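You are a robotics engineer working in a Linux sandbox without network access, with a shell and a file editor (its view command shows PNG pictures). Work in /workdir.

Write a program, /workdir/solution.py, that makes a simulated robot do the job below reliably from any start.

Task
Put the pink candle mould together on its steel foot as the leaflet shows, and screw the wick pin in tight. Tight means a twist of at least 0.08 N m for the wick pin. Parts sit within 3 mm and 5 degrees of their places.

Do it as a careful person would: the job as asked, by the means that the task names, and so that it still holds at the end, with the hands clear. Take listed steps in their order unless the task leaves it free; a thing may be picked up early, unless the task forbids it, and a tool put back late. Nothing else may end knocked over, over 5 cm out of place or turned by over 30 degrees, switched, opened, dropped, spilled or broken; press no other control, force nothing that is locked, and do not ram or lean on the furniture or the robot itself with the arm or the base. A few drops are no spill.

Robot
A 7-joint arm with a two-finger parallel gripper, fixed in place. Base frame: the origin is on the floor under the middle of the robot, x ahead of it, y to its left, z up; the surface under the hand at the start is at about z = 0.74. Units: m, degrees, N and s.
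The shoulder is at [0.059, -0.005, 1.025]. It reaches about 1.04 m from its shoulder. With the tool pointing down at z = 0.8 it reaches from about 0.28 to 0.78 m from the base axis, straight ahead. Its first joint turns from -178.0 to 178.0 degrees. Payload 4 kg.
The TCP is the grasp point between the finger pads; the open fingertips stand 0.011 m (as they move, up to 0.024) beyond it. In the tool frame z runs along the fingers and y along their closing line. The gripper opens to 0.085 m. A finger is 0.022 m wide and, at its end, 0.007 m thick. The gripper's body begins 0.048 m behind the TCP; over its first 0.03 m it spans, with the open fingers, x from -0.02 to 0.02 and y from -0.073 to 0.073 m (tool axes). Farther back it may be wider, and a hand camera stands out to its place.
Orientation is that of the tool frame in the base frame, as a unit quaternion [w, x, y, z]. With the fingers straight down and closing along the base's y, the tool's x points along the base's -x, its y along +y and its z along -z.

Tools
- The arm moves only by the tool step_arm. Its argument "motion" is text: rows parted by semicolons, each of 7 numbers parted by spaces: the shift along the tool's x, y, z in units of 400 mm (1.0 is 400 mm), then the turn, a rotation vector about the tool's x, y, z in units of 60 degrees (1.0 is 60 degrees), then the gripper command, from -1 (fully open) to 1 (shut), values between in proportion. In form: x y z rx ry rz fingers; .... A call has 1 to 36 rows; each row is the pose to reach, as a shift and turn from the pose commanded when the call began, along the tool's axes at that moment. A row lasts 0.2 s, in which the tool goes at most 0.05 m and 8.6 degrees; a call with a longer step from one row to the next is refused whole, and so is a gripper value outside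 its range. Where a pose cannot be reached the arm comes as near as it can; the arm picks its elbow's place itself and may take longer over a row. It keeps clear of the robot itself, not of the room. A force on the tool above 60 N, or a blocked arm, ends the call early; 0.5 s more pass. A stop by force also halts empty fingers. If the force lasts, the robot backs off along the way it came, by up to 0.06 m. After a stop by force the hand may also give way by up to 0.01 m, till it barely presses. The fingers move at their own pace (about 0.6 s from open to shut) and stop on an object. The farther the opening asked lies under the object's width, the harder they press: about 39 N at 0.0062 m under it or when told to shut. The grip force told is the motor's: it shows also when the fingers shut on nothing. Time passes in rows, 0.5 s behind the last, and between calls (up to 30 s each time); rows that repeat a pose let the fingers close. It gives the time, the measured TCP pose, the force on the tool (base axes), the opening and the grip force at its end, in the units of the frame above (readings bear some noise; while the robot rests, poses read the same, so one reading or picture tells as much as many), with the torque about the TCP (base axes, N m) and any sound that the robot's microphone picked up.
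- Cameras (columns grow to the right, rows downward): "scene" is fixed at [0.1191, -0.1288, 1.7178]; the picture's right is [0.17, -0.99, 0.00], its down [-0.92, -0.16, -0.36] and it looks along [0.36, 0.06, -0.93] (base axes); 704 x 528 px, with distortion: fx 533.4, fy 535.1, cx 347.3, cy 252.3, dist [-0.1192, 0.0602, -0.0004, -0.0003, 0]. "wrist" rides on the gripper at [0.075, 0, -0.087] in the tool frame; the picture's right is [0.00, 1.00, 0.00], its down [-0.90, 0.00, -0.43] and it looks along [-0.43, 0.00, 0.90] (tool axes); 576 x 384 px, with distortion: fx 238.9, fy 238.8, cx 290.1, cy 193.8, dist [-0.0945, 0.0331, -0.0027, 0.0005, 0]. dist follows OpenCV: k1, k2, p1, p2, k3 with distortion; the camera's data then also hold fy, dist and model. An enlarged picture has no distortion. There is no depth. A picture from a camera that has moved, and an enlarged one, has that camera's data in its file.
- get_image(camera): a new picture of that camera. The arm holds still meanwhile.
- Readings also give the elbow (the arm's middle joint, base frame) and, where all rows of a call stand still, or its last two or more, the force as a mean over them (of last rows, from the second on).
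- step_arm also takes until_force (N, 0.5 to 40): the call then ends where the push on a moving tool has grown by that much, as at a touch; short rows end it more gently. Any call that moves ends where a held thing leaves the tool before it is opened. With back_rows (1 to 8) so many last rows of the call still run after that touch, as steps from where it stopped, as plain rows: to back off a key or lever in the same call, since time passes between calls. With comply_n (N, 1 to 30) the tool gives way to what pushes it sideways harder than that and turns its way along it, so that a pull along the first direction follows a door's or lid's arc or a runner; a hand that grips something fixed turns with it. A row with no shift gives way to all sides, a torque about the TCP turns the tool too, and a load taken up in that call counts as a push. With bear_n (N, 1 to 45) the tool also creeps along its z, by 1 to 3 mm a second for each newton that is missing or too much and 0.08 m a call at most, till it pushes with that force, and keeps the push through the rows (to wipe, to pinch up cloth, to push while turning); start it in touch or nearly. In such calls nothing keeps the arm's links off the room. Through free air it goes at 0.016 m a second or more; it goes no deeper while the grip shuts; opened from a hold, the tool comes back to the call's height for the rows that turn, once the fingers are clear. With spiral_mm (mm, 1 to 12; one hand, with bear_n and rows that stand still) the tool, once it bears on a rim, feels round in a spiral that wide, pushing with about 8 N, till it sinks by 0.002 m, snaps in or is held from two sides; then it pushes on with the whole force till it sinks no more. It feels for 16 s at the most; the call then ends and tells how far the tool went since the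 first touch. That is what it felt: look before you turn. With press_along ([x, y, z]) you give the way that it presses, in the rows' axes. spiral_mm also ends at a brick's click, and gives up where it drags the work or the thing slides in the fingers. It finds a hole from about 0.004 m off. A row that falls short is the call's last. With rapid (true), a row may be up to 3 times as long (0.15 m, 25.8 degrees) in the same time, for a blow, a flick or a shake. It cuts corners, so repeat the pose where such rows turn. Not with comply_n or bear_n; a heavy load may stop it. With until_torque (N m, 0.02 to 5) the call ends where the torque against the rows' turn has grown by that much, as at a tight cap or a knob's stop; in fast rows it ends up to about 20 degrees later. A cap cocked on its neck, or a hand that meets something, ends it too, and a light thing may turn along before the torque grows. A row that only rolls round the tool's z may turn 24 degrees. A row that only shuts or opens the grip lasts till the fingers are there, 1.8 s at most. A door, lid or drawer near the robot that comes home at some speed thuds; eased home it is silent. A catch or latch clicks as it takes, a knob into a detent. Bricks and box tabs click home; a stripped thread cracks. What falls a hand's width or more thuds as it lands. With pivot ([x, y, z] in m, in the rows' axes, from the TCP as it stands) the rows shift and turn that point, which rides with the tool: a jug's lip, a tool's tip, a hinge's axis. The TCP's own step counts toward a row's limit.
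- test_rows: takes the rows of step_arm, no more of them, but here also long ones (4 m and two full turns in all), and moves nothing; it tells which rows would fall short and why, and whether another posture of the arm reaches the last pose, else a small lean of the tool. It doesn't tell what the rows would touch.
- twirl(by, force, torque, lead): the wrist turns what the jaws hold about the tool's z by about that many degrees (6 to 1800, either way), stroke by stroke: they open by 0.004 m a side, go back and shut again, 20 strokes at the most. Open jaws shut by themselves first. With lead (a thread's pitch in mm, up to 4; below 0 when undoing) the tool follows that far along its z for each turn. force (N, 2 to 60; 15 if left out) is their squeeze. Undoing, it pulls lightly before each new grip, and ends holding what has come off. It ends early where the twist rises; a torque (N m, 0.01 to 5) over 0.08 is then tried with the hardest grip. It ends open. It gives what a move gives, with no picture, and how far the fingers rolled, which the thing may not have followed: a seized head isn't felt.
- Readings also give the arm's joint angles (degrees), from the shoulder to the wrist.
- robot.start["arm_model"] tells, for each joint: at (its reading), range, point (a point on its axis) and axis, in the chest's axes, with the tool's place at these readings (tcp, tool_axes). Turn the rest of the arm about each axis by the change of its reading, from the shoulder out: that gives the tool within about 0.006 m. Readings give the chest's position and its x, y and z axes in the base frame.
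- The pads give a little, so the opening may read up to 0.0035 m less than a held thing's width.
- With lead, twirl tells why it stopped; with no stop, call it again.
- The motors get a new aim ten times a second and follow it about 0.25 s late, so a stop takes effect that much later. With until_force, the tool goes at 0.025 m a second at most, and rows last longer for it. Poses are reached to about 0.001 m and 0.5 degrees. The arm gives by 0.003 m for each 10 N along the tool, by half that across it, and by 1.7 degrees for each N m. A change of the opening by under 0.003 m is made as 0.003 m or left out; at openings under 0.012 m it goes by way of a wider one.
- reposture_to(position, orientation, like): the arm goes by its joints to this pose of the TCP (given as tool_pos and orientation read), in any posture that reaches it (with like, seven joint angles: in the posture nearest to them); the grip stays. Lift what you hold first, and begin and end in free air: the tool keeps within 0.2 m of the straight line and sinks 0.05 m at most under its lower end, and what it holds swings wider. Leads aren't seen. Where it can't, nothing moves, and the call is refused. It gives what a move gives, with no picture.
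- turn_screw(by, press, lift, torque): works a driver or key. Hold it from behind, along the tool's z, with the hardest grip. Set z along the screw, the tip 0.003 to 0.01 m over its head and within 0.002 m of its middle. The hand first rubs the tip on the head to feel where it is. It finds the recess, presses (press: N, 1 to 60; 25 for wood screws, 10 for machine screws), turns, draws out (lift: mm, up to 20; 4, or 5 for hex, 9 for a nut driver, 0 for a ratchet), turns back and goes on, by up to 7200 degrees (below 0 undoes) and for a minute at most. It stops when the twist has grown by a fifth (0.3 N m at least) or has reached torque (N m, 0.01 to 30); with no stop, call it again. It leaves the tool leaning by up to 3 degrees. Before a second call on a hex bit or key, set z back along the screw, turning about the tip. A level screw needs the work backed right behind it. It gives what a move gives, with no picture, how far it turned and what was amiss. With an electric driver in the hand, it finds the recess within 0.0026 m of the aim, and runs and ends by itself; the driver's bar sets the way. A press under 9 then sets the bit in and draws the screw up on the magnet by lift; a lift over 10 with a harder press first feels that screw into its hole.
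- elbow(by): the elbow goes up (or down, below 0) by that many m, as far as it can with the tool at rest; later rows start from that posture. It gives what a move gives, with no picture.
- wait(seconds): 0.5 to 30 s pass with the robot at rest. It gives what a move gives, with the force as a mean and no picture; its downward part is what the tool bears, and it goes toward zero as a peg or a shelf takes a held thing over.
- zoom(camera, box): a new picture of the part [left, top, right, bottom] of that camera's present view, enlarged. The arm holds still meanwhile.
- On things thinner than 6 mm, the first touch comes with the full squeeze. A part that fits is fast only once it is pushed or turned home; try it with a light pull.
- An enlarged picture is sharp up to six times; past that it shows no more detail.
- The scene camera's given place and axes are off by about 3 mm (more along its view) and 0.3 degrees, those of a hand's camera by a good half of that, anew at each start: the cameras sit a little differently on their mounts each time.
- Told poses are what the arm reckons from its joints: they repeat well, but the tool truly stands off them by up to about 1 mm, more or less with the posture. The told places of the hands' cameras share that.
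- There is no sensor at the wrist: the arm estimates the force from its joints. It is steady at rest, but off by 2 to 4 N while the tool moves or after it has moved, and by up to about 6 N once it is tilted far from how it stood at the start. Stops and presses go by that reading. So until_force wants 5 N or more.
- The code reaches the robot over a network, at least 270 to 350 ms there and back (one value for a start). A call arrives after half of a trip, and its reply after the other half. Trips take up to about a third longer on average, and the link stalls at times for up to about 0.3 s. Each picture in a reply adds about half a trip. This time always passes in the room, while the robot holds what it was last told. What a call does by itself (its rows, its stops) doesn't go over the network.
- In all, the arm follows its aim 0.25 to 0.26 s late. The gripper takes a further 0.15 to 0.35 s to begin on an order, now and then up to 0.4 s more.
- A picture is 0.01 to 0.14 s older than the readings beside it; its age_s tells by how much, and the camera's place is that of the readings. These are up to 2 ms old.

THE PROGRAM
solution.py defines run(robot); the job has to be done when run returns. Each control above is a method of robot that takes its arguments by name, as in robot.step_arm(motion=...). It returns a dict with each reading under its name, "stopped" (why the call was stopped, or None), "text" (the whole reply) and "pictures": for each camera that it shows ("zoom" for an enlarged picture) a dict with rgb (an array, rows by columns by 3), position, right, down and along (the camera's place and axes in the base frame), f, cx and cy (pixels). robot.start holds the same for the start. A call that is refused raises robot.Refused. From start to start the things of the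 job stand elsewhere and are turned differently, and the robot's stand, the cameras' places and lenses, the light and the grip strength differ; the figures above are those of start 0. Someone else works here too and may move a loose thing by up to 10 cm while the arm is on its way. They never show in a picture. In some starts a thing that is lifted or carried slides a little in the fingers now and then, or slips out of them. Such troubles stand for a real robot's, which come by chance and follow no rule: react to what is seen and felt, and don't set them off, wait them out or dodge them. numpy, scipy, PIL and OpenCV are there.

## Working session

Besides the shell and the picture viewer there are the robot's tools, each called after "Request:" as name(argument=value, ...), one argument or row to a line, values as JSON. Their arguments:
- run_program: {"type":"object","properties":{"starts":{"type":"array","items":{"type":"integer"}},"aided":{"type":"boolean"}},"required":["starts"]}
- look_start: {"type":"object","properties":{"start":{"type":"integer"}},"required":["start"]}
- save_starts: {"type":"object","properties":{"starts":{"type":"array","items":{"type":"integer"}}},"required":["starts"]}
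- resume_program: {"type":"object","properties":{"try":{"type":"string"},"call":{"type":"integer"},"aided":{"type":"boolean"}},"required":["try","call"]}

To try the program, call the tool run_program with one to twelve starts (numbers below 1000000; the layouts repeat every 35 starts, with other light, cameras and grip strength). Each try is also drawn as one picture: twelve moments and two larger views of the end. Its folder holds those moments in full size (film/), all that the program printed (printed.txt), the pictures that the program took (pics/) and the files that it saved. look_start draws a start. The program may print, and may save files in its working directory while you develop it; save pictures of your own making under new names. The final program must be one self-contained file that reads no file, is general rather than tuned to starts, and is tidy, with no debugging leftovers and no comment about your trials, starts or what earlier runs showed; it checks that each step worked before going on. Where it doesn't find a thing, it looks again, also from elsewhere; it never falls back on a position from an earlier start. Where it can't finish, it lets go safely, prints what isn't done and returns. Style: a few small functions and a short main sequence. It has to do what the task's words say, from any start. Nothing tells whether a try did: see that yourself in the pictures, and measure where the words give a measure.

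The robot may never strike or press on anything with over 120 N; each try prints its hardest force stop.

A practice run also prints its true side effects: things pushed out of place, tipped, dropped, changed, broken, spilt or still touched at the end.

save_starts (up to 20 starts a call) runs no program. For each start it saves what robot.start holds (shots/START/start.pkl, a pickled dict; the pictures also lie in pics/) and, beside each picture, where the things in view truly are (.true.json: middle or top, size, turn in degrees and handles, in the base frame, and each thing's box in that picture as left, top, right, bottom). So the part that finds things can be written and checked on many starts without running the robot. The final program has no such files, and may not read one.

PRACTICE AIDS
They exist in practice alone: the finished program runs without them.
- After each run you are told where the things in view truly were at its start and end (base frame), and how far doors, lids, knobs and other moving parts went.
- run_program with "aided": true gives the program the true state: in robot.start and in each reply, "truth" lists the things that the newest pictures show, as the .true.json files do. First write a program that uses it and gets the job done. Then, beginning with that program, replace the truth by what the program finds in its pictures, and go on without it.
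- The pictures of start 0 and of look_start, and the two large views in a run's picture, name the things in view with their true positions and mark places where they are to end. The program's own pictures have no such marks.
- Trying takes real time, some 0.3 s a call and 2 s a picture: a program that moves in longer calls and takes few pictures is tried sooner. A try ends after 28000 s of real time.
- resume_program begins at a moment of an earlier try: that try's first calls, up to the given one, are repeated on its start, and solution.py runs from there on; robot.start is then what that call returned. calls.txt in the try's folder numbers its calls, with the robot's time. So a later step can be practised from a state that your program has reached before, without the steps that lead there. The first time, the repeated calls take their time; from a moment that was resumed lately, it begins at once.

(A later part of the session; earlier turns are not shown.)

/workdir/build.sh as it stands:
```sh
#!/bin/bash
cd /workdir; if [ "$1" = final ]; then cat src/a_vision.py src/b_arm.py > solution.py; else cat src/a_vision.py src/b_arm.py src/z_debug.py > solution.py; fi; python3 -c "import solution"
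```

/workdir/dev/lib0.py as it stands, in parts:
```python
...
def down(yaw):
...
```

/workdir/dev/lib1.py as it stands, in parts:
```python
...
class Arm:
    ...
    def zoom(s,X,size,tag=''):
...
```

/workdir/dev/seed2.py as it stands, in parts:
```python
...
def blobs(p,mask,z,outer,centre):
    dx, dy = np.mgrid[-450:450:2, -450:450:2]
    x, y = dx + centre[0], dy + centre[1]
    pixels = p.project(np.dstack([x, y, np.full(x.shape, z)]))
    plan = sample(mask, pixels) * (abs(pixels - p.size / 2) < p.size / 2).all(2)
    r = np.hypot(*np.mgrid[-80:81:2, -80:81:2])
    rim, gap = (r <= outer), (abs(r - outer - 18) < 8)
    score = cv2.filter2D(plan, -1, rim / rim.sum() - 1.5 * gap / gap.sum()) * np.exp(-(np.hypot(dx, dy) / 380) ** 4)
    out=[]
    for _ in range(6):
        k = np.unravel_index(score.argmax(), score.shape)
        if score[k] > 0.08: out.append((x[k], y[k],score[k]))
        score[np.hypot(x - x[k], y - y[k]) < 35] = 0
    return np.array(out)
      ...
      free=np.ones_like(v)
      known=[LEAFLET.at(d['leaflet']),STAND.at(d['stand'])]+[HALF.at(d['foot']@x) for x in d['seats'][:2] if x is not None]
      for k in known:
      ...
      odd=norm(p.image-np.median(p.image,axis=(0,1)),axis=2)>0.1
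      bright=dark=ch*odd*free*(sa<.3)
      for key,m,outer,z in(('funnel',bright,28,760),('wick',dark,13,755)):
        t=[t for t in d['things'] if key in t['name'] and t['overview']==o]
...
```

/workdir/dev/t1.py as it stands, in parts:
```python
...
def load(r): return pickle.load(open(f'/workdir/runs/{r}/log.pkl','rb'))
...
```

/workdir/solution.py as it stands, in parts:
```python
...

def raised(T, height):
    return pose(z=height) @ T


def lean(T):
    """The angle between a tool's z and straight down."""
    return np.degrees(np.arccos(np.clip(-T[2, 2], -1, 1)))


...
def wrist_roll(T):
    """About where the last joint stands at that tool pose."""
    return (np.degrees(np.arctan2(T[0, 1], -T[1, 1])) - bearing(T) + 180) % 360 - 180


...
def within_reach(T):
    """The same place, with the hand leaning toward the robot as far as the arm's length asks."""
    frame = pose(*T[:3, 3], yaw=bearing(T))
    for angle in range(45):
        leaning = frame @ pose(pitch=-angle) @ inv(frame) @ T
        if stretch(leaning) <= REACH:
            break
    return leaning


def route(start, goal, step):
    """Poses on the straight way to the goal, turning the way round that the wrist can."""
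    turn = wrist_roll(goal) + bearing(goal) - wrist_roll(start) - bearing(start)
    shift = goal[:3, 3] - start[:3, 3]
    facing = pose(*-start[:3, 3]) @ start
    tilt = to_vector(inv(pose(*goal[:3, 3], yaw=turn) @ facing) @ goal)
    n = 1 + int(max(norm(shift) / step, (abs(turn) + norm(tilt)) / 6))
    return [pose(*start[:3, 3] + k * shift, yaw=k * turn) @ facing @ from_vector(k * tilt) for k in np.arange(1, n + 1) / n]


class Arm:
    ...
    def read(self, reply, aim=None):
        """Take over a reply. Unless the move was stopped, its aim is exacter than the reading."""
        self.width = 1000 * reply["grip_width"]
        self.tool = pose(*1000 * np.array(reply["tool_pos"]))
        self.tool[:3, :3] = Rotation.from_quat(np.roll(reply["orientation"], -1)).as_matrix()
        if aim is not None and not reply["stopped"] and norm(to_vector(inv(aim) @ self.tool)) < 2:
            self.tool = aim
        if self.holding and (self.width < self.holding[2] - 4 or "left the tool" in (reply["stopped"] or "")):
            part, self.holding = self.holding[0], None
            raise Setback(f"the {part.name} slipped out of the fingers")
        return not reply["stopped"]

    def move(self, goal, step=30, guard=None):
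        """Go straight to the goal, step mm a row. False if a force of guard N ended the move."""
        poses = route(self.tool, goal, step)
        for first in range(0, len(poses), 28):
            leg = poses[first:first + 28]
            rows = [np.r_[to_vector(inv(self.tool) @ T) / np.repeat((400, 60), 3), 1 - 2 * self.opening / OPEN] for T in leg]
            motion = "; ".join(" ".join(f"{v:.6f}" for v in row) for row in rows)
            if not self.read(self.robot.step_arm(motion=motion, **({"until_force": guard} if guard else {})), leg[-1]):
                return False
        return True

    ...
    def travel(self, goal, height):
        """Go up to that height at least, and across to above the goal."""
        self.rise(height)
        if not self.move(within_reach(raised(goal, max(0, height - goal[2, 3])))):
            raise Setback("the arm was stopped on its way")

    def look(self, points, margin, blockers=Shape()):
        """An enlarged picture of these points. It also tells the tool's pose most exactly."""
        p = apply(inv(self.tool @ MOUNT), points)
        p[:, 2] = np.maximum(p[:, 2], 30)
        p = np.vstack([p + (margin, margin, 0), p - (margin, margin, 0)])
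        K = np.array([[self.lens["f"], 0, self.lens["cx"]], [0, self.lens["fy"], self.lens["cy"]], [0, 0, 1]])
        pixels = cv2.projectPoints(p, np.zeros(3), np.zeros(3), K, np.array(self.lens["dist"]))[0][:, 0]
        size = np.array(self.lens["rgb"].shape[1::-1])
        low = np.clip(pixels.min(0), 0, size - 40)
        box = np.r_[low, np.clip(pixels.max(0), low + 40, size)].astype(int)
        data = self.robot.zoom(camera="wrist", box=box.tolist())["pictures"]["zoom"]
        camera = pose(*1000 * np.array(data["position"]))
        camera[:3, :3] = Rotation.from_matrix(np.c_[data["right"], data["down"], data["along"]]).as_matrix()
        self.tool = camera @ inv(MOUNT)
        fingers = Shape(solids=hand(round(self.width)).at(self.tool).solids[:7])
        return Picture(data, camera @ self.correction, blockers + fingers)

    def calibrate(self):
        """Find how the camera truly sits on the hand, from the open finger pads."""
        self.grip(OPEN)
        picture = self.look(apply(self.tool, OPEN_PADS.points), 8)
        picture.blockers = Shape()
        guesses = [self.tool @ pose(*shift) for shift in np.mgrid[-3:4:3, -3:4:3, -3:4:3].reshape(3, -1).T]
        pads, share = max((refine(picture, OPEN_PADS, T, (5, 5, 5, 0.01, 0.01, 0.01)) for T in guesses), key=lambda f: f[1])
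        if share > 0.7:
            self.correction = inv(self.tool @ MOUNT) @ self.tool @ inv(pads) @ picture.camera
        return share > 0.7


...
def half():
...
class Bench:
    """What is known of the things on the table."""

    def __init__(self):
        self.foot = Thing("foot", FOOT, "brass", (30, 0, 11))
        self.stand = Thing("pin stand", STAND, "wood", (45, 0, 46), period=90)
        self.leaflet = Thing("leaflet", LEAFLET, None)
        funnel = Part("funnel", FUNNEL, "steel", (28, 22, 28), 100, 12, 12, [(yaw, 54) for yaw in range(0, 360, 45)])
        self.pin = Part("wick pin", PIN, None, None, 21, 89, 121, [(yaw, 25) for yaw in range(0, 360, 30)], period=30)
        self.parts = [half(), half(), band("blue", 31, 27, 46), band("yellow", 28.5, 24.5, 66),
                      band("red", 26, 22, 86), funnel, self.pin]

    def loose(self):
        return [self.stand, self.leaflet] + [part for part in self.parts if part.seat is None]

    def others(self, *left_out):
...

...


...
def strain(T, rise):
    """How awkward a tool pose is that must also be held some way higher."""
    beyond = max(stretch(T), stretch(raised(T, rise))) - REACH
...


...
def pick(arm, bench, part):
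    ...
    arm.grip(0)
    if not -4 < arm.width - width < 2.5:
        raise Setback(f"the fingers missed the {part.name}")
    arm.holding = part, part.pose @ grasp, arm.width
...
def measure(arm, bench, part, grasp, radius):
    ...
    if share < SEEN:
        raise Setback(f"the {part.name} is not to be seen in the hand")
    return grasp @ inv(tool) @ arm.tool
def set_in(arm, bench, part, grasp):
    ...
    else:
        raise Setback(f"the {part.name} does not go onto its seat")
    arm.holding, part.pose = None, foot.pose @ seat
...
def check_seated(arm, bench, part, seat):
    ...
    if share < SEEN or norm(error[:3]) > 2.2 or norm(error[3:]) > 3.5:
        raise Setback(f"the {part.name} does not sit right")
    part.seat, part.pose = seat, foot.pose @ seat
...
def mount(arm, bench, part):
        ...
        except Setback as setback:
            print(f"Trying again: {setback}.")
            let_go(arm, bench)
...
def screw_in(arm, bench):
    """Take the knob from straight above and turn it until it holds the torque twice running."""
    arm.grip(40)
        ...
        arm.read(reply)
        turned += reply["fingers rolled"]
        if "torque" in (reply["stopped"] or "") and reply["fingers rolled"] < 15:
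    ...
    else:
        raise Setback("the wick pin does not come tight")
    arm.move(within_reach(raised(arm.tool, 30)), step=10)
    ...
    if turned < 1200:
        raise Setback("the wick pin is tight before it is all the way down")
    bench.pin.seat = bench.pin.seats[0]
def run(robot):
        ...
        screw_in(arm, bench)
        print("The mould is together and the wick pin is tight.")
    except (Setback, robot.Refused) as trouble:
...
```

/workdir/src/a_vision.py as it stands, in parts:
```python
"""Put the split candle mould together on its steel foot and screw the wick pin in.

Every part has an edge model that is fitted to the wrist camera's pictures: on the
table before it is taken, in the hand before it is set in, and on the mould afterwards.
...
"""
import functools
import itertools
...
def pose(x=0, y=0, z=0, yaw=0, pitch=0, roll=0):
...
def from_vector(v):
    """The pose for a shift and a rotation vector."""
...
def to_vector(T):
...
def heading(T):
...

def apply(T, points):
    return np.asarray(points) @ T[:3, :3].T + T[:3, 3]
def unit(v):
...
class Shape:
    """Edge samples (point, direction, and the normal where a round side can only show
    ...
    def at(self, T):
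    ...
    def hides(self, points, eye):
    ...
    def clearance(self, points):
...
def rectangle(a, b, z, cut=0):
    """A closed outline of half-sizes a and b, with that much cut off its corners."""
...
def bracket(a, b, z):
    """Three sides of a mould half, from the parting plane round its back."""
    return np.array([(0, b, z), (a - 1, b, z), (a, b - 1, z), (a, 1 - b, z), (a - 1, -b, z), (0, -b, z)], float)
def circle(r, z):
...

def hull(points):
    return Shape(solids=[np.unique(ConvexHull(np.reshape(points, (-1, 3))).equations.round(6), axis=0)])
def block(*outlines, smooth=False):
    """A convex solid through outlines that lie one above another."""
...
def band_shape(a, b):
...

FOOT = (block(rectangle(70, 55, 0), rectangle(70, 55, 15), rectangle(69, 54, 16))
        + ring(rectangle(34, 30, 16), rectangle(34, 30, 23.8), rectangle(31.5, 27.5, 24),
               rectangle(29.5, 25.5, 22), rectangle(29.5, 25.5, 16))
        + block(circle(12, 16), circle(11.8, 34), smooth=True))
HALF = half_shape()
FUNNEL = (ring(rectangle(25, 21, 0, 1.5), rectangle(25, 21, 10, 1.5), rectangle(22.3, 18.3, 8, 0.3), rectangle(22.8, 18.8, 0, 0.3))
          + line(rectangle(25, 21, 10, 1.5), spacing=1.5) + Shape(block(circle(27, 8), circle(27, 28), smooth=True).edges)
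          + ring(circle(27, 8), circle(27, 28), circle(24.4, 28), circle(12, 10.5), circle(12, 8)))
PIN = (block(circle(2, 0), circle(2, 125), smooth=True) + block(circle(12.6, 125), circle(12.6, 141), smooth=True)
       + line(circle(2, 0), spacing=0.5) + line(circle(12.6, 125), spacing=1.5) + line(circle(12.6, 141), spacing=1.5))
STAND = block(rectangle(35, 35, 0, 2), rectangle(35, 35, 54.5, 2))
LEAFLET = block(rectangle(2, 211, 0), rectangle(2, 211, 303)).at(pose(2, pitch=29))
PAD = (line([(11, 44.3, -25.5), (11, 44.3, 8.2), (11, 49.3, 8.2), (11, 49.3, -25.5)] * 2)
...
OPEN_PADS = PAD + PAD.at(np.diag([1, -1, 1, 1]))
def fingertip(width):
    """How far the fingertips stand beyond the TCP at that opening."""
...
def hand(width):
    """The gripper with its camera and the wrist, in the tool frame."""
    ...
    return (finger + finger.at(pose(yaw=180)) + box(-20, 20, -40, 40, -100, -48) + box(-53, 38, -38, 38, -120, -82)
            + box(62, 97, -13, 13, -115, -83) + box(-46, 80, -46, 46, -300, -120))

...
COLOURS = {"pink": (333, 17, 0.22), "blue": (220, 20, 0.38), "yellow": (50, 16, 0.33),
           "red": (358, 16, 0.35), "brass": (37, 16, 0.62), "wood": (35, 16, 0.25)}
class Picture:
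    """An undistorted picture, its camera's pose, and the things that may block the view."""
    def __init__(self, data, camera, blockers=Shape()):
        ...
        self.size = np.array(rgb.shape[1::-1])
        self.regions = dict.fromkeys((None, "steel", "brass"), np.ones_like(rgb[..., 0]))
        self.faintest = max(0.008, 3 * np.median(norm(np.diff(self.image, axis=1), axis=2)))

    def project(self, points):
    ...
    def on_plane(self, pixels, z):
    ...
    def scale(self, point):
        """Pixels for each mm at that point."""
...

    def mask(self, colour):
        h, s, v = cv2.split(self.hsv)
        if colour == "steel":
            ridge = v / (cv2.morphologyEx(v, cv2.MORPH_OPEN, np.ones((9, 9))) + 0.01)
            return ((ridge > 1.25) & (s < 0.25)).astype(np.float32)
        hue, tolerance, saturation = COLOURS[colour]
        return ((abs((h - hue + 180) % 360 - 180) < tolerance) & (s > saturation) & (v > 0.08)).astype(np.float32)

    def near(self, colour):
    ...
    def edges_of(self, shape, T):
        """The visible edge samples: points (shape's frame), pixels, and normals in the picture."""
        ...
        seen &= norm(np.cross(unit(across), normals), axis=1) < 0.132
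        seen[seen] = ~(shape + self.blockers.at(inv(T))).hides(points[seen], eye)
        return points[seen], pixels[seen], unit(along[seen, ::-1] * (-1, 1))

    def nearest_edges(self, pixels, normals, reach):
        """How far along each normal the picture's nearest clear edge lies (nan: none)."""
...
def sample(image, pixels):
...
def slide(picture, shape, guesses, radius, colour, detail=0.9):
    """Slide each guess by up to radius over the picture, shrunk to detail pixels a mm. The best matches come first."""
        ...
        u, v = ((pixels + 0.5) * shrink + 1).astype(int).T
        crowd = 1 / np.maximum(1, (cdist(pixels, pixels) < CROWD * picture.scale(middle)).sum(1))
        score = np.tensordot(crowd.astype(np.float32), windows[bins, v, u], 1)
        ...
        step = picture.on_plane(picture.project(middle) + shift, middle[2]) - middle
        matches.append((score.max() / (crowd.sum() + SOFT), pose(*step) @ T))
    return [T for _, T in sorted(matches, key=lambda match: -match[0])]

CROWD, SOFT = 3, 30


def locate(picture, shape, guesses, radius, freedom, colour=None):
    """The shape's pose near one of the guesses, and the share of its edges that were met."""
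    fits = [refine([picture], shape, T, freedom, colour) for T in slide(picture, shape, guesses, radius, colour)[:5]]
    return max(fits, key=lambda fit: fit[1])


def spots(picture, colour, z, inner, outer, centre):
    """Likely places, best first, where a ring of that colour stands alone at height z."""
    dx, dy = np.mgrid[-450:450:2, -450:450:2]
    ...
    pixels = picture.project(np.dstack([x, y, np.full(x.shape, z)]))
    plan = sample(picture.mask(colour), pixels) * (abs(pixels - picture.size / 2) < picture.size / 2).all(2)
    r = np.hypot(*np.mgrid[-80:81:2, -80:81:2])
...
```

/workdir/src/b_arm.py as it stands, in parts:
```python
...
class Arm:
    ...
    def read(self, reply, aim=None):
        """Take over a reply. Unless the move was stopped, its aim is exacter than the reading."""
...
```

View /tmp/m.png

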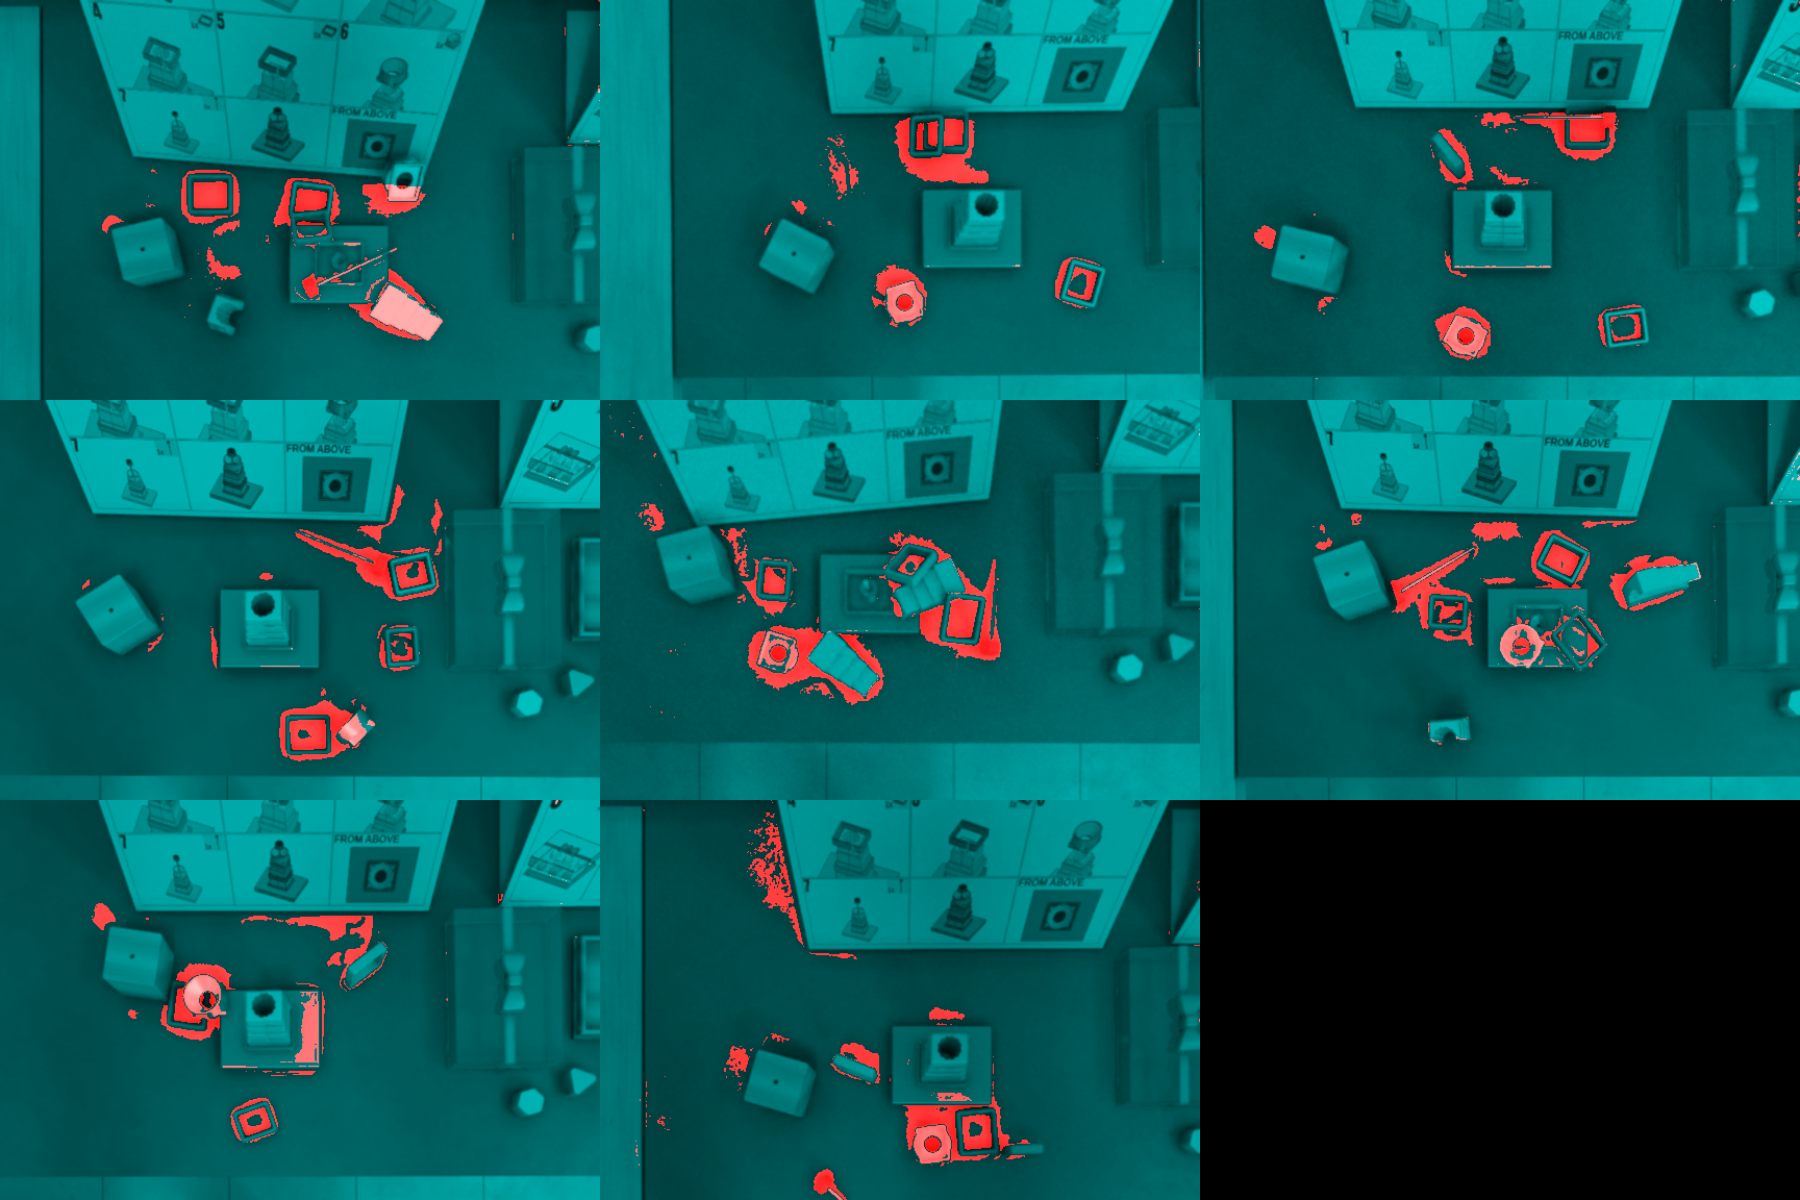

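```bash
cd /workdir/dev; python3 - <<'EOF'
s=open('seed2.py').read()
s=s.replace("      bright=dark=ch*odd*free*(sa<.3)\n","      bright=ch*free*(sa<.25)*(v>1.2*np.median(v)); dark=dark*ch\n").replace("LEAFLET.at(d['leaflet']),","")
open('seed3.py','w').write(s)
EOF
python3 seed3.py
```

```text
0 18 funnel n 5 rank 0 err 5.0 scores [0.49 0.16 0.12 0.12 0.1 ]
0 18 wick n 6 rank 0 err 2.0 scores [0.82 0.59 0.51 0.46 0.41 0.31]
0 26 funnel n 6 rank 1 err 118.0 scores [0.35 0.35 0.35 0.27 0.23 0.22]
0 26 wick n 6 rank 4 err 1.0 scores [0.83 0.68 0.56 0.52 0.49 0.46]
2 25 funnel n 1 rank 0 err 1.0 scores [0.64]
2 33 funnel n 6 rank 0 err 2.0 scores [0.61 0.43 0.39 0.22 0.21 0.19]
6 25 funnel n 1 rank 0 err 3.0 scores [0.69]
6 25 wick n 6 rank 0 err 6.0 scores [0.48 0.45 0.37 0.33 0.29 0.22]
6 33 funnel n 6 rank 0 err 1.0 scores [0.59 0.47 0.38 0.35 0.23 0.21]
6 33 wick n 6 rank 1 err 1.0 scores [0.52 0.52 0.52 0.42 0.33 0.33]
10 25 funnel n 3 rank 0 err 5.0 scores [0.39 0.32 0.08]
10 25 wick n 6 rank 0 err 0.0 scores [0.66 0.52 0.38 0.33 0.32 0.31]
10 33 funnel n 6 rank 0 err 11.0 scores [0.49 0.44 0.33 0.27 0.24 0.24]
10 33 wick n 6 rank 0 err 4.0 scores [0.75 0.5  0.46 0.41 0.34 0.33]
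12 18 funnel n 2 rank 1 err 2.0 scores [0.27 0.24]
12 18 wick n 6 rank 2 err 0.0 scores [0.9  0.74 0.7  0.69 0.63 0.6 ]
12 26 funnel n 6 rank 2 err 2.0 scores [0.33 0.3  0.29 0.27 0.27 0.27]
12 26 wick n 6 rank 1 err 0.0 scores [0.72 0.72 0.7  0.66 0.59 0.53]
14 18 funnel n 5 rank 0 err 7.0 scores [0.56 0.48 0.12 0.1  0.09]
14 18 wick n 6 rank 3 err 5.0 scores [0.64 0.62 0.62 0.42 0.38 0.36]
14 26 funnel n 6 rank 3 err 7.0 scores [0.4  0.33 0.3  0.27 0.26 0.25]
14 26 wick n 6 rank 3 err 5.0 scores [0.72 0.59 0.57 0.56 0.49 0.43]
15 25 funnel n 6 rank 0 err 9.0 scores [0.64 0.62 0.42 0.35 0.25 0.19]
15 33 funnel n 6 rank 0 err 7.0 scores [0.58 0.55 0.41 0.26 0.23 0.21]
16 25 funnel n 6 rank 0 err 2.0 scores [0.66 0.46 0.31 0.17 0.16 0.09]
16 25 wick n 6 rank 0 err 1.0 scores [0.81 0.71 0.55 0.52 0.33 0.28]
16 33 funnel n 6 rank 2 err 12.0 scores [0.38 0.36 0.35 0.22 0.21 0.17]
16 33 wick n 6 rank 2 err 71.0 scores [0.62 0.56 0.52 0.46 0.44 0.43]
```

```bash
cd /workdir; cp src/a_vision.py dev/a_vision_old.py; cp src/b_arm.py dev/b_arm_old.py; python3 - <<'EOF'
s=open('src/a_vision.py').read()
def rep(a,b):
    global s
    assert s.count(a)==1,(a,s.count(a))
    s=s.replace(a,b)
rep('''def apply(T, points):''','''def raised(T, height):
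    return pose(z=height) @ T


def apply(T, points):''')
rep('''def hull(points):''','''def dots(a, b, z):
    """Points across a face. They never show as edges, but the hand keeps clear of them."""
    return Shape([((x, y, z), (0, 0, 0), (0, 0, 0)) for x in np.linspace(-a, a, a // 6) for y in np.linspace(-b, b, b // 6)])


def hull(points):''')
rep('''rectangle(69, 54, 16))
''','''rectangle(69, 54, 16)) + dots(69, 54, 16)
''')
rep('''rectangle(35, 35, 54.5, 2))''','''rectangle(35, 35, 54.5, 2)) + dots(33, 33, 54.5)''')
rep('''LEAFLET = block(rectangle(2, 211, 0), rectangle(2, 211, 303)).at(pose(2, pitch=29))''',
'''LEAFLET = (block(rectangle(2, 211, 0), rectangle(2, 211, 303)) + dots(151, 211, 2).at(pose(z=151, pitch=-90))).at(pose(2, pitch=29))''')
rep('''+ box(-46, 80, -46, 46, -300, -120))''','''+ box(-46, 80, -46, 46, -230, -120) + box(-68, 68, -68, 68, -380, -230))''')
rep('''        self.regions = dict.fromkeys((None, "steel", "brass"), np.ones_like(rgb[..., 0]))
''','''        self.heeded = np.ones_like(rgb[..., 0])
        self.regions = dict.fromkeys((None, "steel", "black", "brass"), self.heeded.copy())
''')
rep('''    def mask(self, colour):
        h, s, v = cv2.split(self.hsv)
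        if colour == "steel":
            ridge = v / (cv2.morphologyEx(v, cv2.MORPH_OPEN, np.ones((9, 9))) + 0.01)
            return ((ridge > 1.25) & (s < 0.25)).astype(np.float32)
        hue, tolerance, saturation = COLOURS[colour]
        return ((abs((h - hue + 180) % 360 - 180) < tolerance) & (s > saturation) & (v > 0.08)).astype(np.float32)
''','''    def ignore(self, points):
        """Leave the outline of these points out of all colour masks."""
        outline = cv2.convexHull(self.project(points).astype(np.int32))
        cv2.fillConvexPoly(self.heeded, outline, 0)
        cv2.polylines(self.heeded, [outline], True, 0, 7)

    def mask(self, colour):
        h, s, v = cv2.split(self.hsv)
        if colour == "steel":
            found = (v > 1.2 * np.median(v)) & (s < 0.25)
        elif colour == "steel rim":
            found = (v > 1.25 * cv2.morphologyEx(v, cv2.MORPH_OPEN, np.ones((9, 9))) + 0.0125) & (s < 0.25)
        elif colour == "black":
            found = (v < 0.75 * np.median(v)) & (1.3 * v + 0.013 < cv2.morphologyEx(v, cv2.MORPH_CLOSE, np.ones((25, 25))))
        else:
            hue, tolerance, saturation = COLOURS[colour]
            found = (abs((h - hue + 180) % 360 - 180) < tolerance) & (s > saturation) & (v > 0.08)
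        return found * self.heeded

    def changes(self, earlier, z):
        """Where the plane at height z looks different from an earlier picture."""
        pixels = np.dstack(np.indices(self.image.shape[:2])[::-1])
        then = sample(earlier.image, earlier.project(self.on_plane(pixels, z)))
        then *= np.median(self.image / (then + 0.01), axis=(0, 1))
        return norm(self.image - np.clip(self.image, cv2.erode(then, np.ones((5, 5))), cv2.dilate(then, np.ones((5, 5)))), axis=2) > 0.04
''')
rep('''        seen[seen] = ~(shape + self.blockers.at(inv(T))).hides(points[seen], eye)
''','''        seen[seen] = ~shape.hides(points[seen], eye)
        seen[seen] = ~self.blockers.hides(apply(T, points[seen]), self.camera[:3, 3])
''')
rep('< CROWD * picture','< 3 * picture'); rep('crowd.sum() + SOFT','crowd.sum() + 30'); rep('''CROWD, SOFT = 3, 30


''','')
rep('''def spots(picture, colour, z, inner, outer, centre):
    """Likely places, best first, where a ring of that colour stands alone at height z."""''','''def locate_tumbled(pictures, shape, guesses, nudge, colour):
    """The same from several pictures, for rough guesses that may also be off in height."""
    free, fits = (10, 10, 10, 10, 10, 10), []
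    nudges = [pose(0, 0, 0, *angles) for angles in itertools.product((-nudge, 0, nudge), repeat=3)]
    for picture in pictures:
        rough = slide(picture, shape, guesses, 25, colour, detail=0.45)[:10]
        ray = unit(picture.camera[:3, 3] - rough[0][:3, 3])
        for T in slide(picture, shape, [T @ turn for T in rough for turn in nudges], 6, colour)[:6]:
            fits += [refine(pictures, shape, pose(*depth * ray) @ T, free, colour) for depth in range(-27, 28, 9)]
    return refine(pictures, shape, max(fits, key=lambda fit: fit[1])[0], free, colour)


def spots(picture, mask, z, inner, outer, centre):
    """Likely places, best first, where the mask shows a ring that stands alone at height z."""''')
rep('sample(picture.mask(colour), pixels) * (abs','sample(mask, pixels) * (abs')
open('src/a_vision.py','w').write(s)
EOF
cat > src/b_arm.py <<'EOF'


# ---------------------------------------------------------------- the arm

TABLE = 740
DOWN = pose(roll=180)                                     # fingers down, camera toward +x
LOOKING = DOWN @ pose(pitch=25)                           # the camera looks straight down
MOUNT = pose(75.1, 0, -87.7, pitch=-25.5) @ pose(yaw=90)  # the wrist camera as told, in the tool frame
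SHOULDER, WRIST, REACH = np.array([60, 0, 1025]), (0, 0, -309.5), 722
OPEN = 85.2


class Setback(Exception):
    """A step did not work out, but may at another try."""


class Impasse(Exception):
    """The job cannot be finished."""


def lean(T):
    """The angle between a tool's z and straight down."""
    return np.degrees(np.arccos(np.clip(-T[2, 2], -1, 1)))


def bearing(T):
    return np.degrees(np.arctan2(T[1, 3], T[0, 3] - SHOULDER[0]))


def wrist_roll(T):
    """About where the last joint stands at that tool pose."""
    return (np.degrees(np.arctan2(T[0, 1], -T[1, 1])) - bearing(T) + 180) % 360 - 180


def stretch(T):
    return norm(apply(T, WRIST) - SHOULDER)


def within_reach(T):
    """The same place, with the hand leaning toward the robot as far as the arm's length asks."""
    frame = pose(*T[:3, 3], yaw=bearing(T))
    for angle in range(45):
        leaning = frame @ pose(pitch=-angle) @ inv(frame) @ T
        if stretch(leaning) <= REACH:
            break
    return leaning


def route(start, goal, step):
    """Poses on the straight way to the goal, turning the way round that the wrist can."""
    turn = wrist_roll(goal) + bearing(goal) - wrist_roll(start) - bearing(start)
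    shift = goal[:3, 3] - start[:3, 3]
    facing = pose(*-start[:3, 3]) @ start
    tilt = to_vector(inv(pose(*goal[:3, 3], yaw=turn) @ facing) @ goal)
    n = 1 + int(max(norm(shift) / step, (abs(turn) + norm(tilt)) / 6))
    return [pose(*start[:3, 3] + k * shift, yaw=k * turn) @ facing @ from_vector(k * tilt) for k in np.arange(1, n + 1) / n]


class Arm:
    """tool: the TCP's pose. load: the part that is held. grasp: the tool's pose in that part's frame."""

    def __init__(self, robot):
        self.robot, self.lens = robot, robot.start["pictures"]["wrist"]
        self.opening, self.load, self.grasp = OPEN, None, None
        self.correction, self.calibrated = np.eye(4), False
        self.read(robot.start)

    def read(self, reply, aim=None):
        """Take over a reply. Unless the move was stopped, its aim is exacter than the reading."""
        self.width = 1000 * reply["grip_width"]
        self.tool = pose(*1000 * np.array(reply["tool_pos"]))
        self.tool[:3, :3] = Rotation.from_quat(np.roll(reply["orientation"], -1)).as_matrix()
        if aim is not None and not reply["stopped"] and norm(to_vector(inv(aim) @ self.tool)) < 2:
            self.tool = aim
        if self.load and (self.width < self.opening + 4 or "left the tool" in (reply["stopped"] or "")):
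            part, self.load = self.load, None
            part.last = self.tool @ inv(self.grasp)
            raise Setback(f"the {part.name} slipped out of the fingers")
        return not reply["stopped"]

    def rows(self, poses):
        rows = [np.r_[to_vector(inv(self.tool) @ T) / np.repeat((400, 60), 3), 1 - 2 * self.opening / OPEN] for T in poses]
        return "; ".join(" ".join(f"{v:.6f}" for v in row) for row in rows)

    def move(self, *goals, step=30, guard=None):
        """Go straight from goal to goal, step mm a row. False if that was stopped, as by a force of guard N."""
        poses = [T for a, b in zip((self.tool,) + goals, goals) for T in route(a, b, step)]
        for first in range(0, len(poses), 28):
            leg = poses[first:first + 28]
            if not self.read(self.robot.step_arm(motion=self.rows(leg), **({"until_force": guard} if guard else {})), leg[-1]):
                return False
        return True

    def can_follow(self, *goals):
        poses = []
        for a, b in zip((self.tool,) + goals, goals):
            poses += [within_reach(T) for T in route(a, b, 50)[4:-1:5]] + [b]
        return "would fall short" not in self.robot.test_rows(motion=self.rows(poses))

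    def grip(self, opening):
        self.opening = min(opening, OPEN)
        self.move(self.tool)

    def look(self, points, margin, blockers=Shape()):
        """An enlarged picture of these points. It also tells the tool's pose most exactly."""
        p = apply(inv(self.tool @ MOUNT), points)
        p[:, 2] = np.maximum(p[:, 2], 30)
        p = np.vstack([p + (margin, margin, 0), p - (margin, margin, 0)])
        K = np.array([[self.lens["f"], 0, self.lens["cx"]], [0, self.lens["fy"], self.lens["cy"]], [0, 0, 1]])
        pixels = cv2.projectPoints(p, np.zeros(3), np.zeros(3), K, np.array(self.lens["dist"]))[0][:, 0]
        size = np.array(self.lens["rgb"].shape[1::-1])
        low = np.clip(pixels.min(0), 0, size - 40)
        box = np.r_[low, np.clip(pixels.max(0), low + 40, size)].astype(int)
        data = self.robot.zoom(camera="wrist", box=box.tolist())["pictures"]["zoom"]
        camera = pose(*1000 * np.array(data["position"]))
        camera[:3, :3] = Rotation.from_matrix(np.c_[data["right"], data["down"], data["along"]]).as_matrix()
        self.tool = camera @ inv(MOUNT)
        fingers = Shape(solids=hand(round(self.width)).at(self.tool).solids[:7])
        return Picture(data, camera @ self.correction, blockers + fingers)

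    def calibrate(self):
        """Find how the camera truly sits on the hand, from the open finger pads."""
        picture = self.look(apply(self.tool, OPEN_PADS.points), 8)
        picture.blockers = Shape()
        guesses = [self.tool @ pose(*shift) for shift in itertools.product((-3, 0, 3), repeat=3)]
        pads, share = best(refine([picture], OPEN_PADS, T, (5, 5, 5, 0.01, 0.01, 0.01)) for T in guesses)
        if share > 0.6:
            self.correction, self.calibrated = inv(self.tool @ MOUNT) @ self.tool @ inv(pads) @ picture.camera, True


# ---------------------------------------------------------------- the things

RESTING = (20, 20, 0.3, 0.1, 0.1, 20)   # the freedom of a thing that stands on the table
SEEN = 0.38                             # the share of its edges that a thing must show


class Thing:
    """Something on the table. ring: the colour, height, and inner and outer radius of the ring
    that it shows from above. period: the turn after which it looks the same.
    pose is None while it is not known; last is then where it was last."""

    def __init__(self, name, shape, colour=None, ring=None, period=180):
        self.name, self.shape, self.colour, self.ring, self.period = name, shape, colour, ring, period
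        self.pose = self.last = None

    def lose(self):
        self.pose, self.last = None, self.pose

    def turned(self, T):
        middle = pose(*self.shape.points.mean(0)[:2])
        return [T @ middle @ pose(yaw=yaw) @ inv(middle) for yaw in range(0, self.period, 6)]


class Part(Thing):
    """A piece of the mould. height: that of its seat on the foot. entry: how far above the seat
    it is still free. grips: (turn, width) of the ways to take it by its top, with the fingertips
    at height tips. pinches: (point, turn, width) of the ways to take it when it has fallen over."""
    centre, size = np.array([0, 0, 6]), 34      # what shows most of it however it lies
    tilts, overturn, nudge = range(-30, 31, 5), 90, 5

    def __init__(self, name, shape, colour, ring, height, entry, tips, grips, pinches, period=180):
        super().__init__(name, shape, colour, ring, period)
        self.entry, self.tips, self.grips, self.pinches = entry, tips, grips, pinches
        self.seats = [pose(z=height, yaw=yaw) for yaw in range(0, 360, min(period, 180))]
        self.seat, self.failures = None, []

    def fingertips(self, yaw, tilt):
        return pose(0, 0, self.tips + 11 * abs(np.sin(np.radians(tilt))), yaw, tilt)

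    def grasps(self):
        """(Tool pose in the part's frame, width, whether it can be fitted so) for each way to take it."""
        for (yaw, width), tilt in itertools.product(self.grips, self.tilts):
            yield self.fingertips(yaw, tilt) @ DOWN @ pose(z=-fingertip(width)), width, True
        for (point, yaw, width), tilt, flip in itertools.product(self.pinches, range(0, 151, 10), (0, 180)):
            yield pose(*point, yaw, tilt) @ DOWN @ pose(z=4 - fingertip(width), yaw=flip), width, False

    def lies(self):
        """The ways in which it may lie, in steps of 15 degrees."""
        for tilt in range(0, self.overturn + 1, 15):
            spins = np.linspace(0, self.period, 1 + int(self.period / 15.1 * np.sin(np.radians(tilt))), endpoint=False)
            yield from (pose(yaw=yaw, pitch=tilt) @ pose(yaw=spin) for spin in spins for yaw in range(0, 360, 15))


class Half(Part):
    centre, size, overturn = np.array([12, 0, 42]), 40, 180

    def __init__(self):
        pinches = [((14.5, 0, 18), 0, 50), ((14.5, 0, 18), 180, 50), ((14.5, 15, 15), 90, 29), ((14.5, -15, 15), 270, 29)]
        super().__init__("mould half", HALF, "pink", ("pink", 46, 0, 26), 16, 21, 72, [(0, 35), (180, 35)], pinches, 360)

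    def fingertips(self, yaw, tilt):
        """The pads must stay clear of the other half."""
        return pose(1.5 + 11 / np.cos(np.radians(tilt))) @ super().fingertips(yaw, tilt)


class Band(Part):
    def __init__(self, colour, a, b, height):
        grips = [(0, 2 * b), (180, 2 * b), (90, 2 * a), (270, 2 * a)]
        super().__init__(colour + " band", band_shape(a, b), colour, (colour, 8, b - 4, a + 5), height, 112 - height,
                         2.5, grips, [(self.centre, yaw, width) for yaw, width in grips])


class Funnel(Part):
    centre, size, overturn = np.array([0, 0, 14]), 28, 180

    def __init__(self):
        super().__init__("funnel", FUNNEL, "steel", ("steel rim", 28, 22, 28), 100, 12, 12,
                         [(yaw, 54) for yaw in range(0, 360, 45)], [((0, 0, 15), yaw, 54) for yaw in range(0, 360, 90)])


class Pin(Part):
    centre, size, tilts, nudge = np.array([0, 0, 133]), 13, range(-10, 56, 5), 1.2

    def __init__(self):
        super().__init__("wick pin", PIN, "black", None, 21, 89, 121,
                         [(yaw, 25) for yaw in range(0, 360, 30)], [(self.centre, 0, 25), (self.centre, 180, 25)], 30)

    def lies(self):
        return [pose(yaw=yaw, pitch=tilt) for tilt in (0, 7, 15, 30, 45, 60, 75, 90, 105, 120) for yaw in range(0, 360, 3)]


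class Bench:
    """What is known of the things on the table."""

    def __init__(self):
        self.foot = Thing("foot", FOOT, "brass", ("brass", 30, 0, 11))
        self.stand = Thing("pin stand", STAND, "wood", ("wood", 45, 0, 46), period=90)
        self.leaflet, self.pin = Thing("leaflet", LEAFLET), Pin()
        self.parts = [Half(), Half(), Band("blue", 31, 27, 46), Band("yellow", 28.5, 24.5, 66),
                      Band("red", 26, 22, 86), Funnel(), self.pin]
        self.first_view, self.places = None, []

    def fitted(self):
        return [part for part in self.parts if part.seat is not None]

    def loose(self):
        return [part for part in self.parts if part.seat is None]

    def things(self):
        return [self.foot, self.stand, self.leaflet] + self.loose()

    def free_seats(self, part):
        taken = [heading(twin.seat) for twin in self.fitted() if twin.shape is part.shape and twin is not part]
        return [seat for seat in part.seats if heading(seat) not in taken]

    def set_seat(self, part, seat):
        part.seat = seat
        self.foot.shape = sum((part.shape.at(part.seat) for part in self.fitted()), FOOT)

    def others(self, *left_out):
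        return sum((thing.shape.at(thing.pose) for thing in self.things() if thing.pose is not None and thing not in left_out), Shape())

    def outside(self, points):
        """How far these points lie outside the stretch of table where the job's things stood."""
        return norm(points[..., :2] - np.clip(points[..., :2], np.min(self.places, 0), np.max(self.places, 0)), axis=-1)

    def free_spot(self, part):
        """A roomy place on the table, not far from the part."""
        grid = np.mgrid[-300:301:10, -300:301:10].reshape(2, -1).T + self.foot.pose[:2, 3]
        room = cdist(grid, self.others(part).points[::3, :2]).min(1)
        return grid[np.argmax(np.minimum(room, 90) - 0.15 * norm(grid - part.pose[:2, 3], axis=1) - 3 * self.outside(grid))]

    def relief(self, least):
        """A map of how high things stand within 12 mm of each place."""
        heights, points = np.full((600, 600), TABLE + least, np.float32), self.others().points
        np.maximum.at(heights, cells(points), points[:, 2])
        return cv2.dilate(heights, cv2.getStructuringElement(cv2.MORPH_ELLIPSE, (7, 7)))


def cells(points):
    return tuple(np.clip(points[..., k] / 4 + 300.5, 0, 599).astype(int) for k in (0, 1))


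def levelled(T):
    """The pose flat on the table, if it is that within the errors of measurement."""
    return pose(*T[:2, 3], TABLE, heading(T)) if abs(T[2, 3] - TABLE) < 4 and lean(T @ DOWN) < 4 else T


# ---------------------------------------------------------------- getting about

def bent_way(poses, body, relief, bulge):
    """The TCP's places when the way bulges sideways, each as low as the body can pass over the relief."""
    k = np.linspace(0, 1, len(poses))[:, None]
    places = poses[:, :3, 3] + 4 * k * (1 - k) * (*bulge, 0)
    points = body @ poses[:, :3, :3].transpose(0, 2, 1) + places[:, None]
    places[:, 2] += (relief[cells(points)] + 15 - points[..., 2]).max(1)
    places[:, 2] = (places[:, 2] - 1.5 * np.maximum(0, cdist(places[:, :2], places[:, :2]) - 8)).max(1)
    return places


def travel(arm, bench, goal):
    """Go to the goal, or to above it. The empty hand goes over everything; a part is carried
    low and round tall things, so that it cannot fall far."""
    start, body = arm.tool, hand(round(arm.width)).points[::2]
    poses = [start] + route(start, goal, np.clip(norm(goal[:3, 3] - start[:3, 3]) / 16, 1, 12) if arm.load else 30)
    poses = np.array([within_reach(T) for T in poses])
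    if arm.load:
        body = np.vstack([body, apply(inv(arm.grasp), arm.load.shape.points)])
        relief = bench.relief(100 * any(thing.pose is None and thing is not arm.load for thing in bench.things()))
        ways = [bent_way(poses, body, relief, bulge) for bulge in itertools.product(range(-120, 121, 20), repeat=2)]
        places = min(ways, key=lambda way: 30 * bench.outside(way).sum() + norm(np.diff(way, axis=0, prepend=[start[:3, 3]]), axis=1)
                     @ (way[:, 2] - min(start[2, 3], goal[2, 3]) + 30))
    else:
        places = bent_way(poses, body, bench.relief(150), (0, 0))
    keep_up = [0, -1] if arm.load else slice(None)
    places[keep_up, 2] = np.maximum(places[keep_up, 2], poses[keep_up, 2, 3])
    poses[:, :3, 3] = places
    if not arm.move(*map(within_reach, poses), step=15 if arm.load else 40):
        raise Setback("the arm was stopped on its way")


# ---------------------------------------------------------------- finding things

def search(arm, bench, thing, overview):
    """The pose of a thing that stands upright: look closely at each likely spot of the overview."""
    if thing is bench.pin:
        return None if bench.stand.pose is None else raised(bench.stand.pose, 9.5)
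    if thing is bench.leaflet:
        guesses = [pose(*bench.foot.pose[:2, 3] + (150, y), TABLE, yaw) for y in (-80, 0, 80) for yaw in range(-16, 17, 2)]
        found, share = locate(overview, LEAFLET, guesses, 80, RESTING)
        return found if share > 0.3 else None
    if thing is bench.foot and thing.last is not None:
        found, share = locate(overview, thing.shape, [thing.last @ pose(yaw=yaw) for yaw in range(-60, 61, 3)], 120, RESTING)
        return found if share > SEEN else None
    colour, z, inner, outer = thing.ring
    centre = (600, -100) if thing is bench.foot else bench.foot.pose[:2, 3]
    twins = [part.pose[:2, 3] for part in bench.parts if part.shape is thing.shape and part.pose is not None]
    for x, y in spots(overview, overview.mask(colour), TABLE + z, inner, outer, centre):
        if all(norm(twin - (x, y)) > 35 for twin in twins):
            guesses = thing.turned(pose(x, y, TABLE) @ pose(*-thing.shape.points.mean(0)[:2]))
            picture = arm.look(apply(guesses[0], thing.shape.points), 35, bench.others())
            found, share = locate(picture, thing.shape, guesses, 24, RESTING, thing.colour)
            if share > SEEN and all(norm(twin - found[:2, 3]) > 5 for twin in twins):
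                bench.places.append(found[:2, 3])
                return found
    return None


def likely_places(bench, part, overview):
    """Where the centre of a lost part may be: where the table has changed, or on the mould. Nearest first."""
    overview.heeded[:] = 1
    for thing in [bench.stand] + bench.parts:
        if thing.pose is not None and (thing.shape is part.shape or part.colour in ("steel", "black")):
            overview.ignore(apply(thing.pose, thing.shape.points))
    mask = overview.mask(part.colour) * overview.changes(bench.first_view, TABLE)
    places = [np.array([x, y, TABLE + 26]) for x, y in spots(overview, mask, TABLE + 20, 0, part.size, bench.foot.pose[:2, 3])]
    places += [apply(raised(bench.foot.pose @ bench.free_seats(part)[0], z), part.centre) for z in range(15, min(part.entry + 20, 70), 45)]
    if part is bench.pin and bench.stand.pose is not None:
        places.append(apply(raised(bench.stand.pose, 9.5), part.centre))
    last = apply(part.last, part.centre)
    return sorted(places, key=lambda place: norm(place[:2] - last[:2])) + [last]


def hunt(arm, bench, part, overview):
    """The pose of a lost part, which may lie any way up: look at each likely place from two sides."""
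    fits, centred = [], pose(*-part.centre)
    for place in likely_places(bench, part, overview):
        pictures = []
        for side in (70, -70):
            travel(arm, bench, pose(max(380, place[0] - 60), place[1] + side, place[2] + 290) @ LOOKING)
            pictures.append(arm.look([place], 150 if part is bench.pin else 85, bench.others()))
            for twin in bench.parts:
                if twin.shape is part.shape and twin.pose is not None:
                    pictures[-1].ignore(apply(twin.pose, twin.shape.points))
        guesses = [pose(*place) @ lie for lie in part.lies()]
        fits.append(locate_tumbled(pictures, part.shape.at(centred), guesses, part.nudge, part.colour))
        if fits[-1][1] > 0.55:
            break
    found, share = best(fits)
    return levelled(found @ centred) if share > SEEN else None


def check_known(bench, overview):
    """Give up the pose of each thing that the overview no longer shows there."""
    for thing in bench.things() + bench.fitted()[-2:]:
        if thing.pose is not None and thing not in (bench.leaflet, bench.pin):
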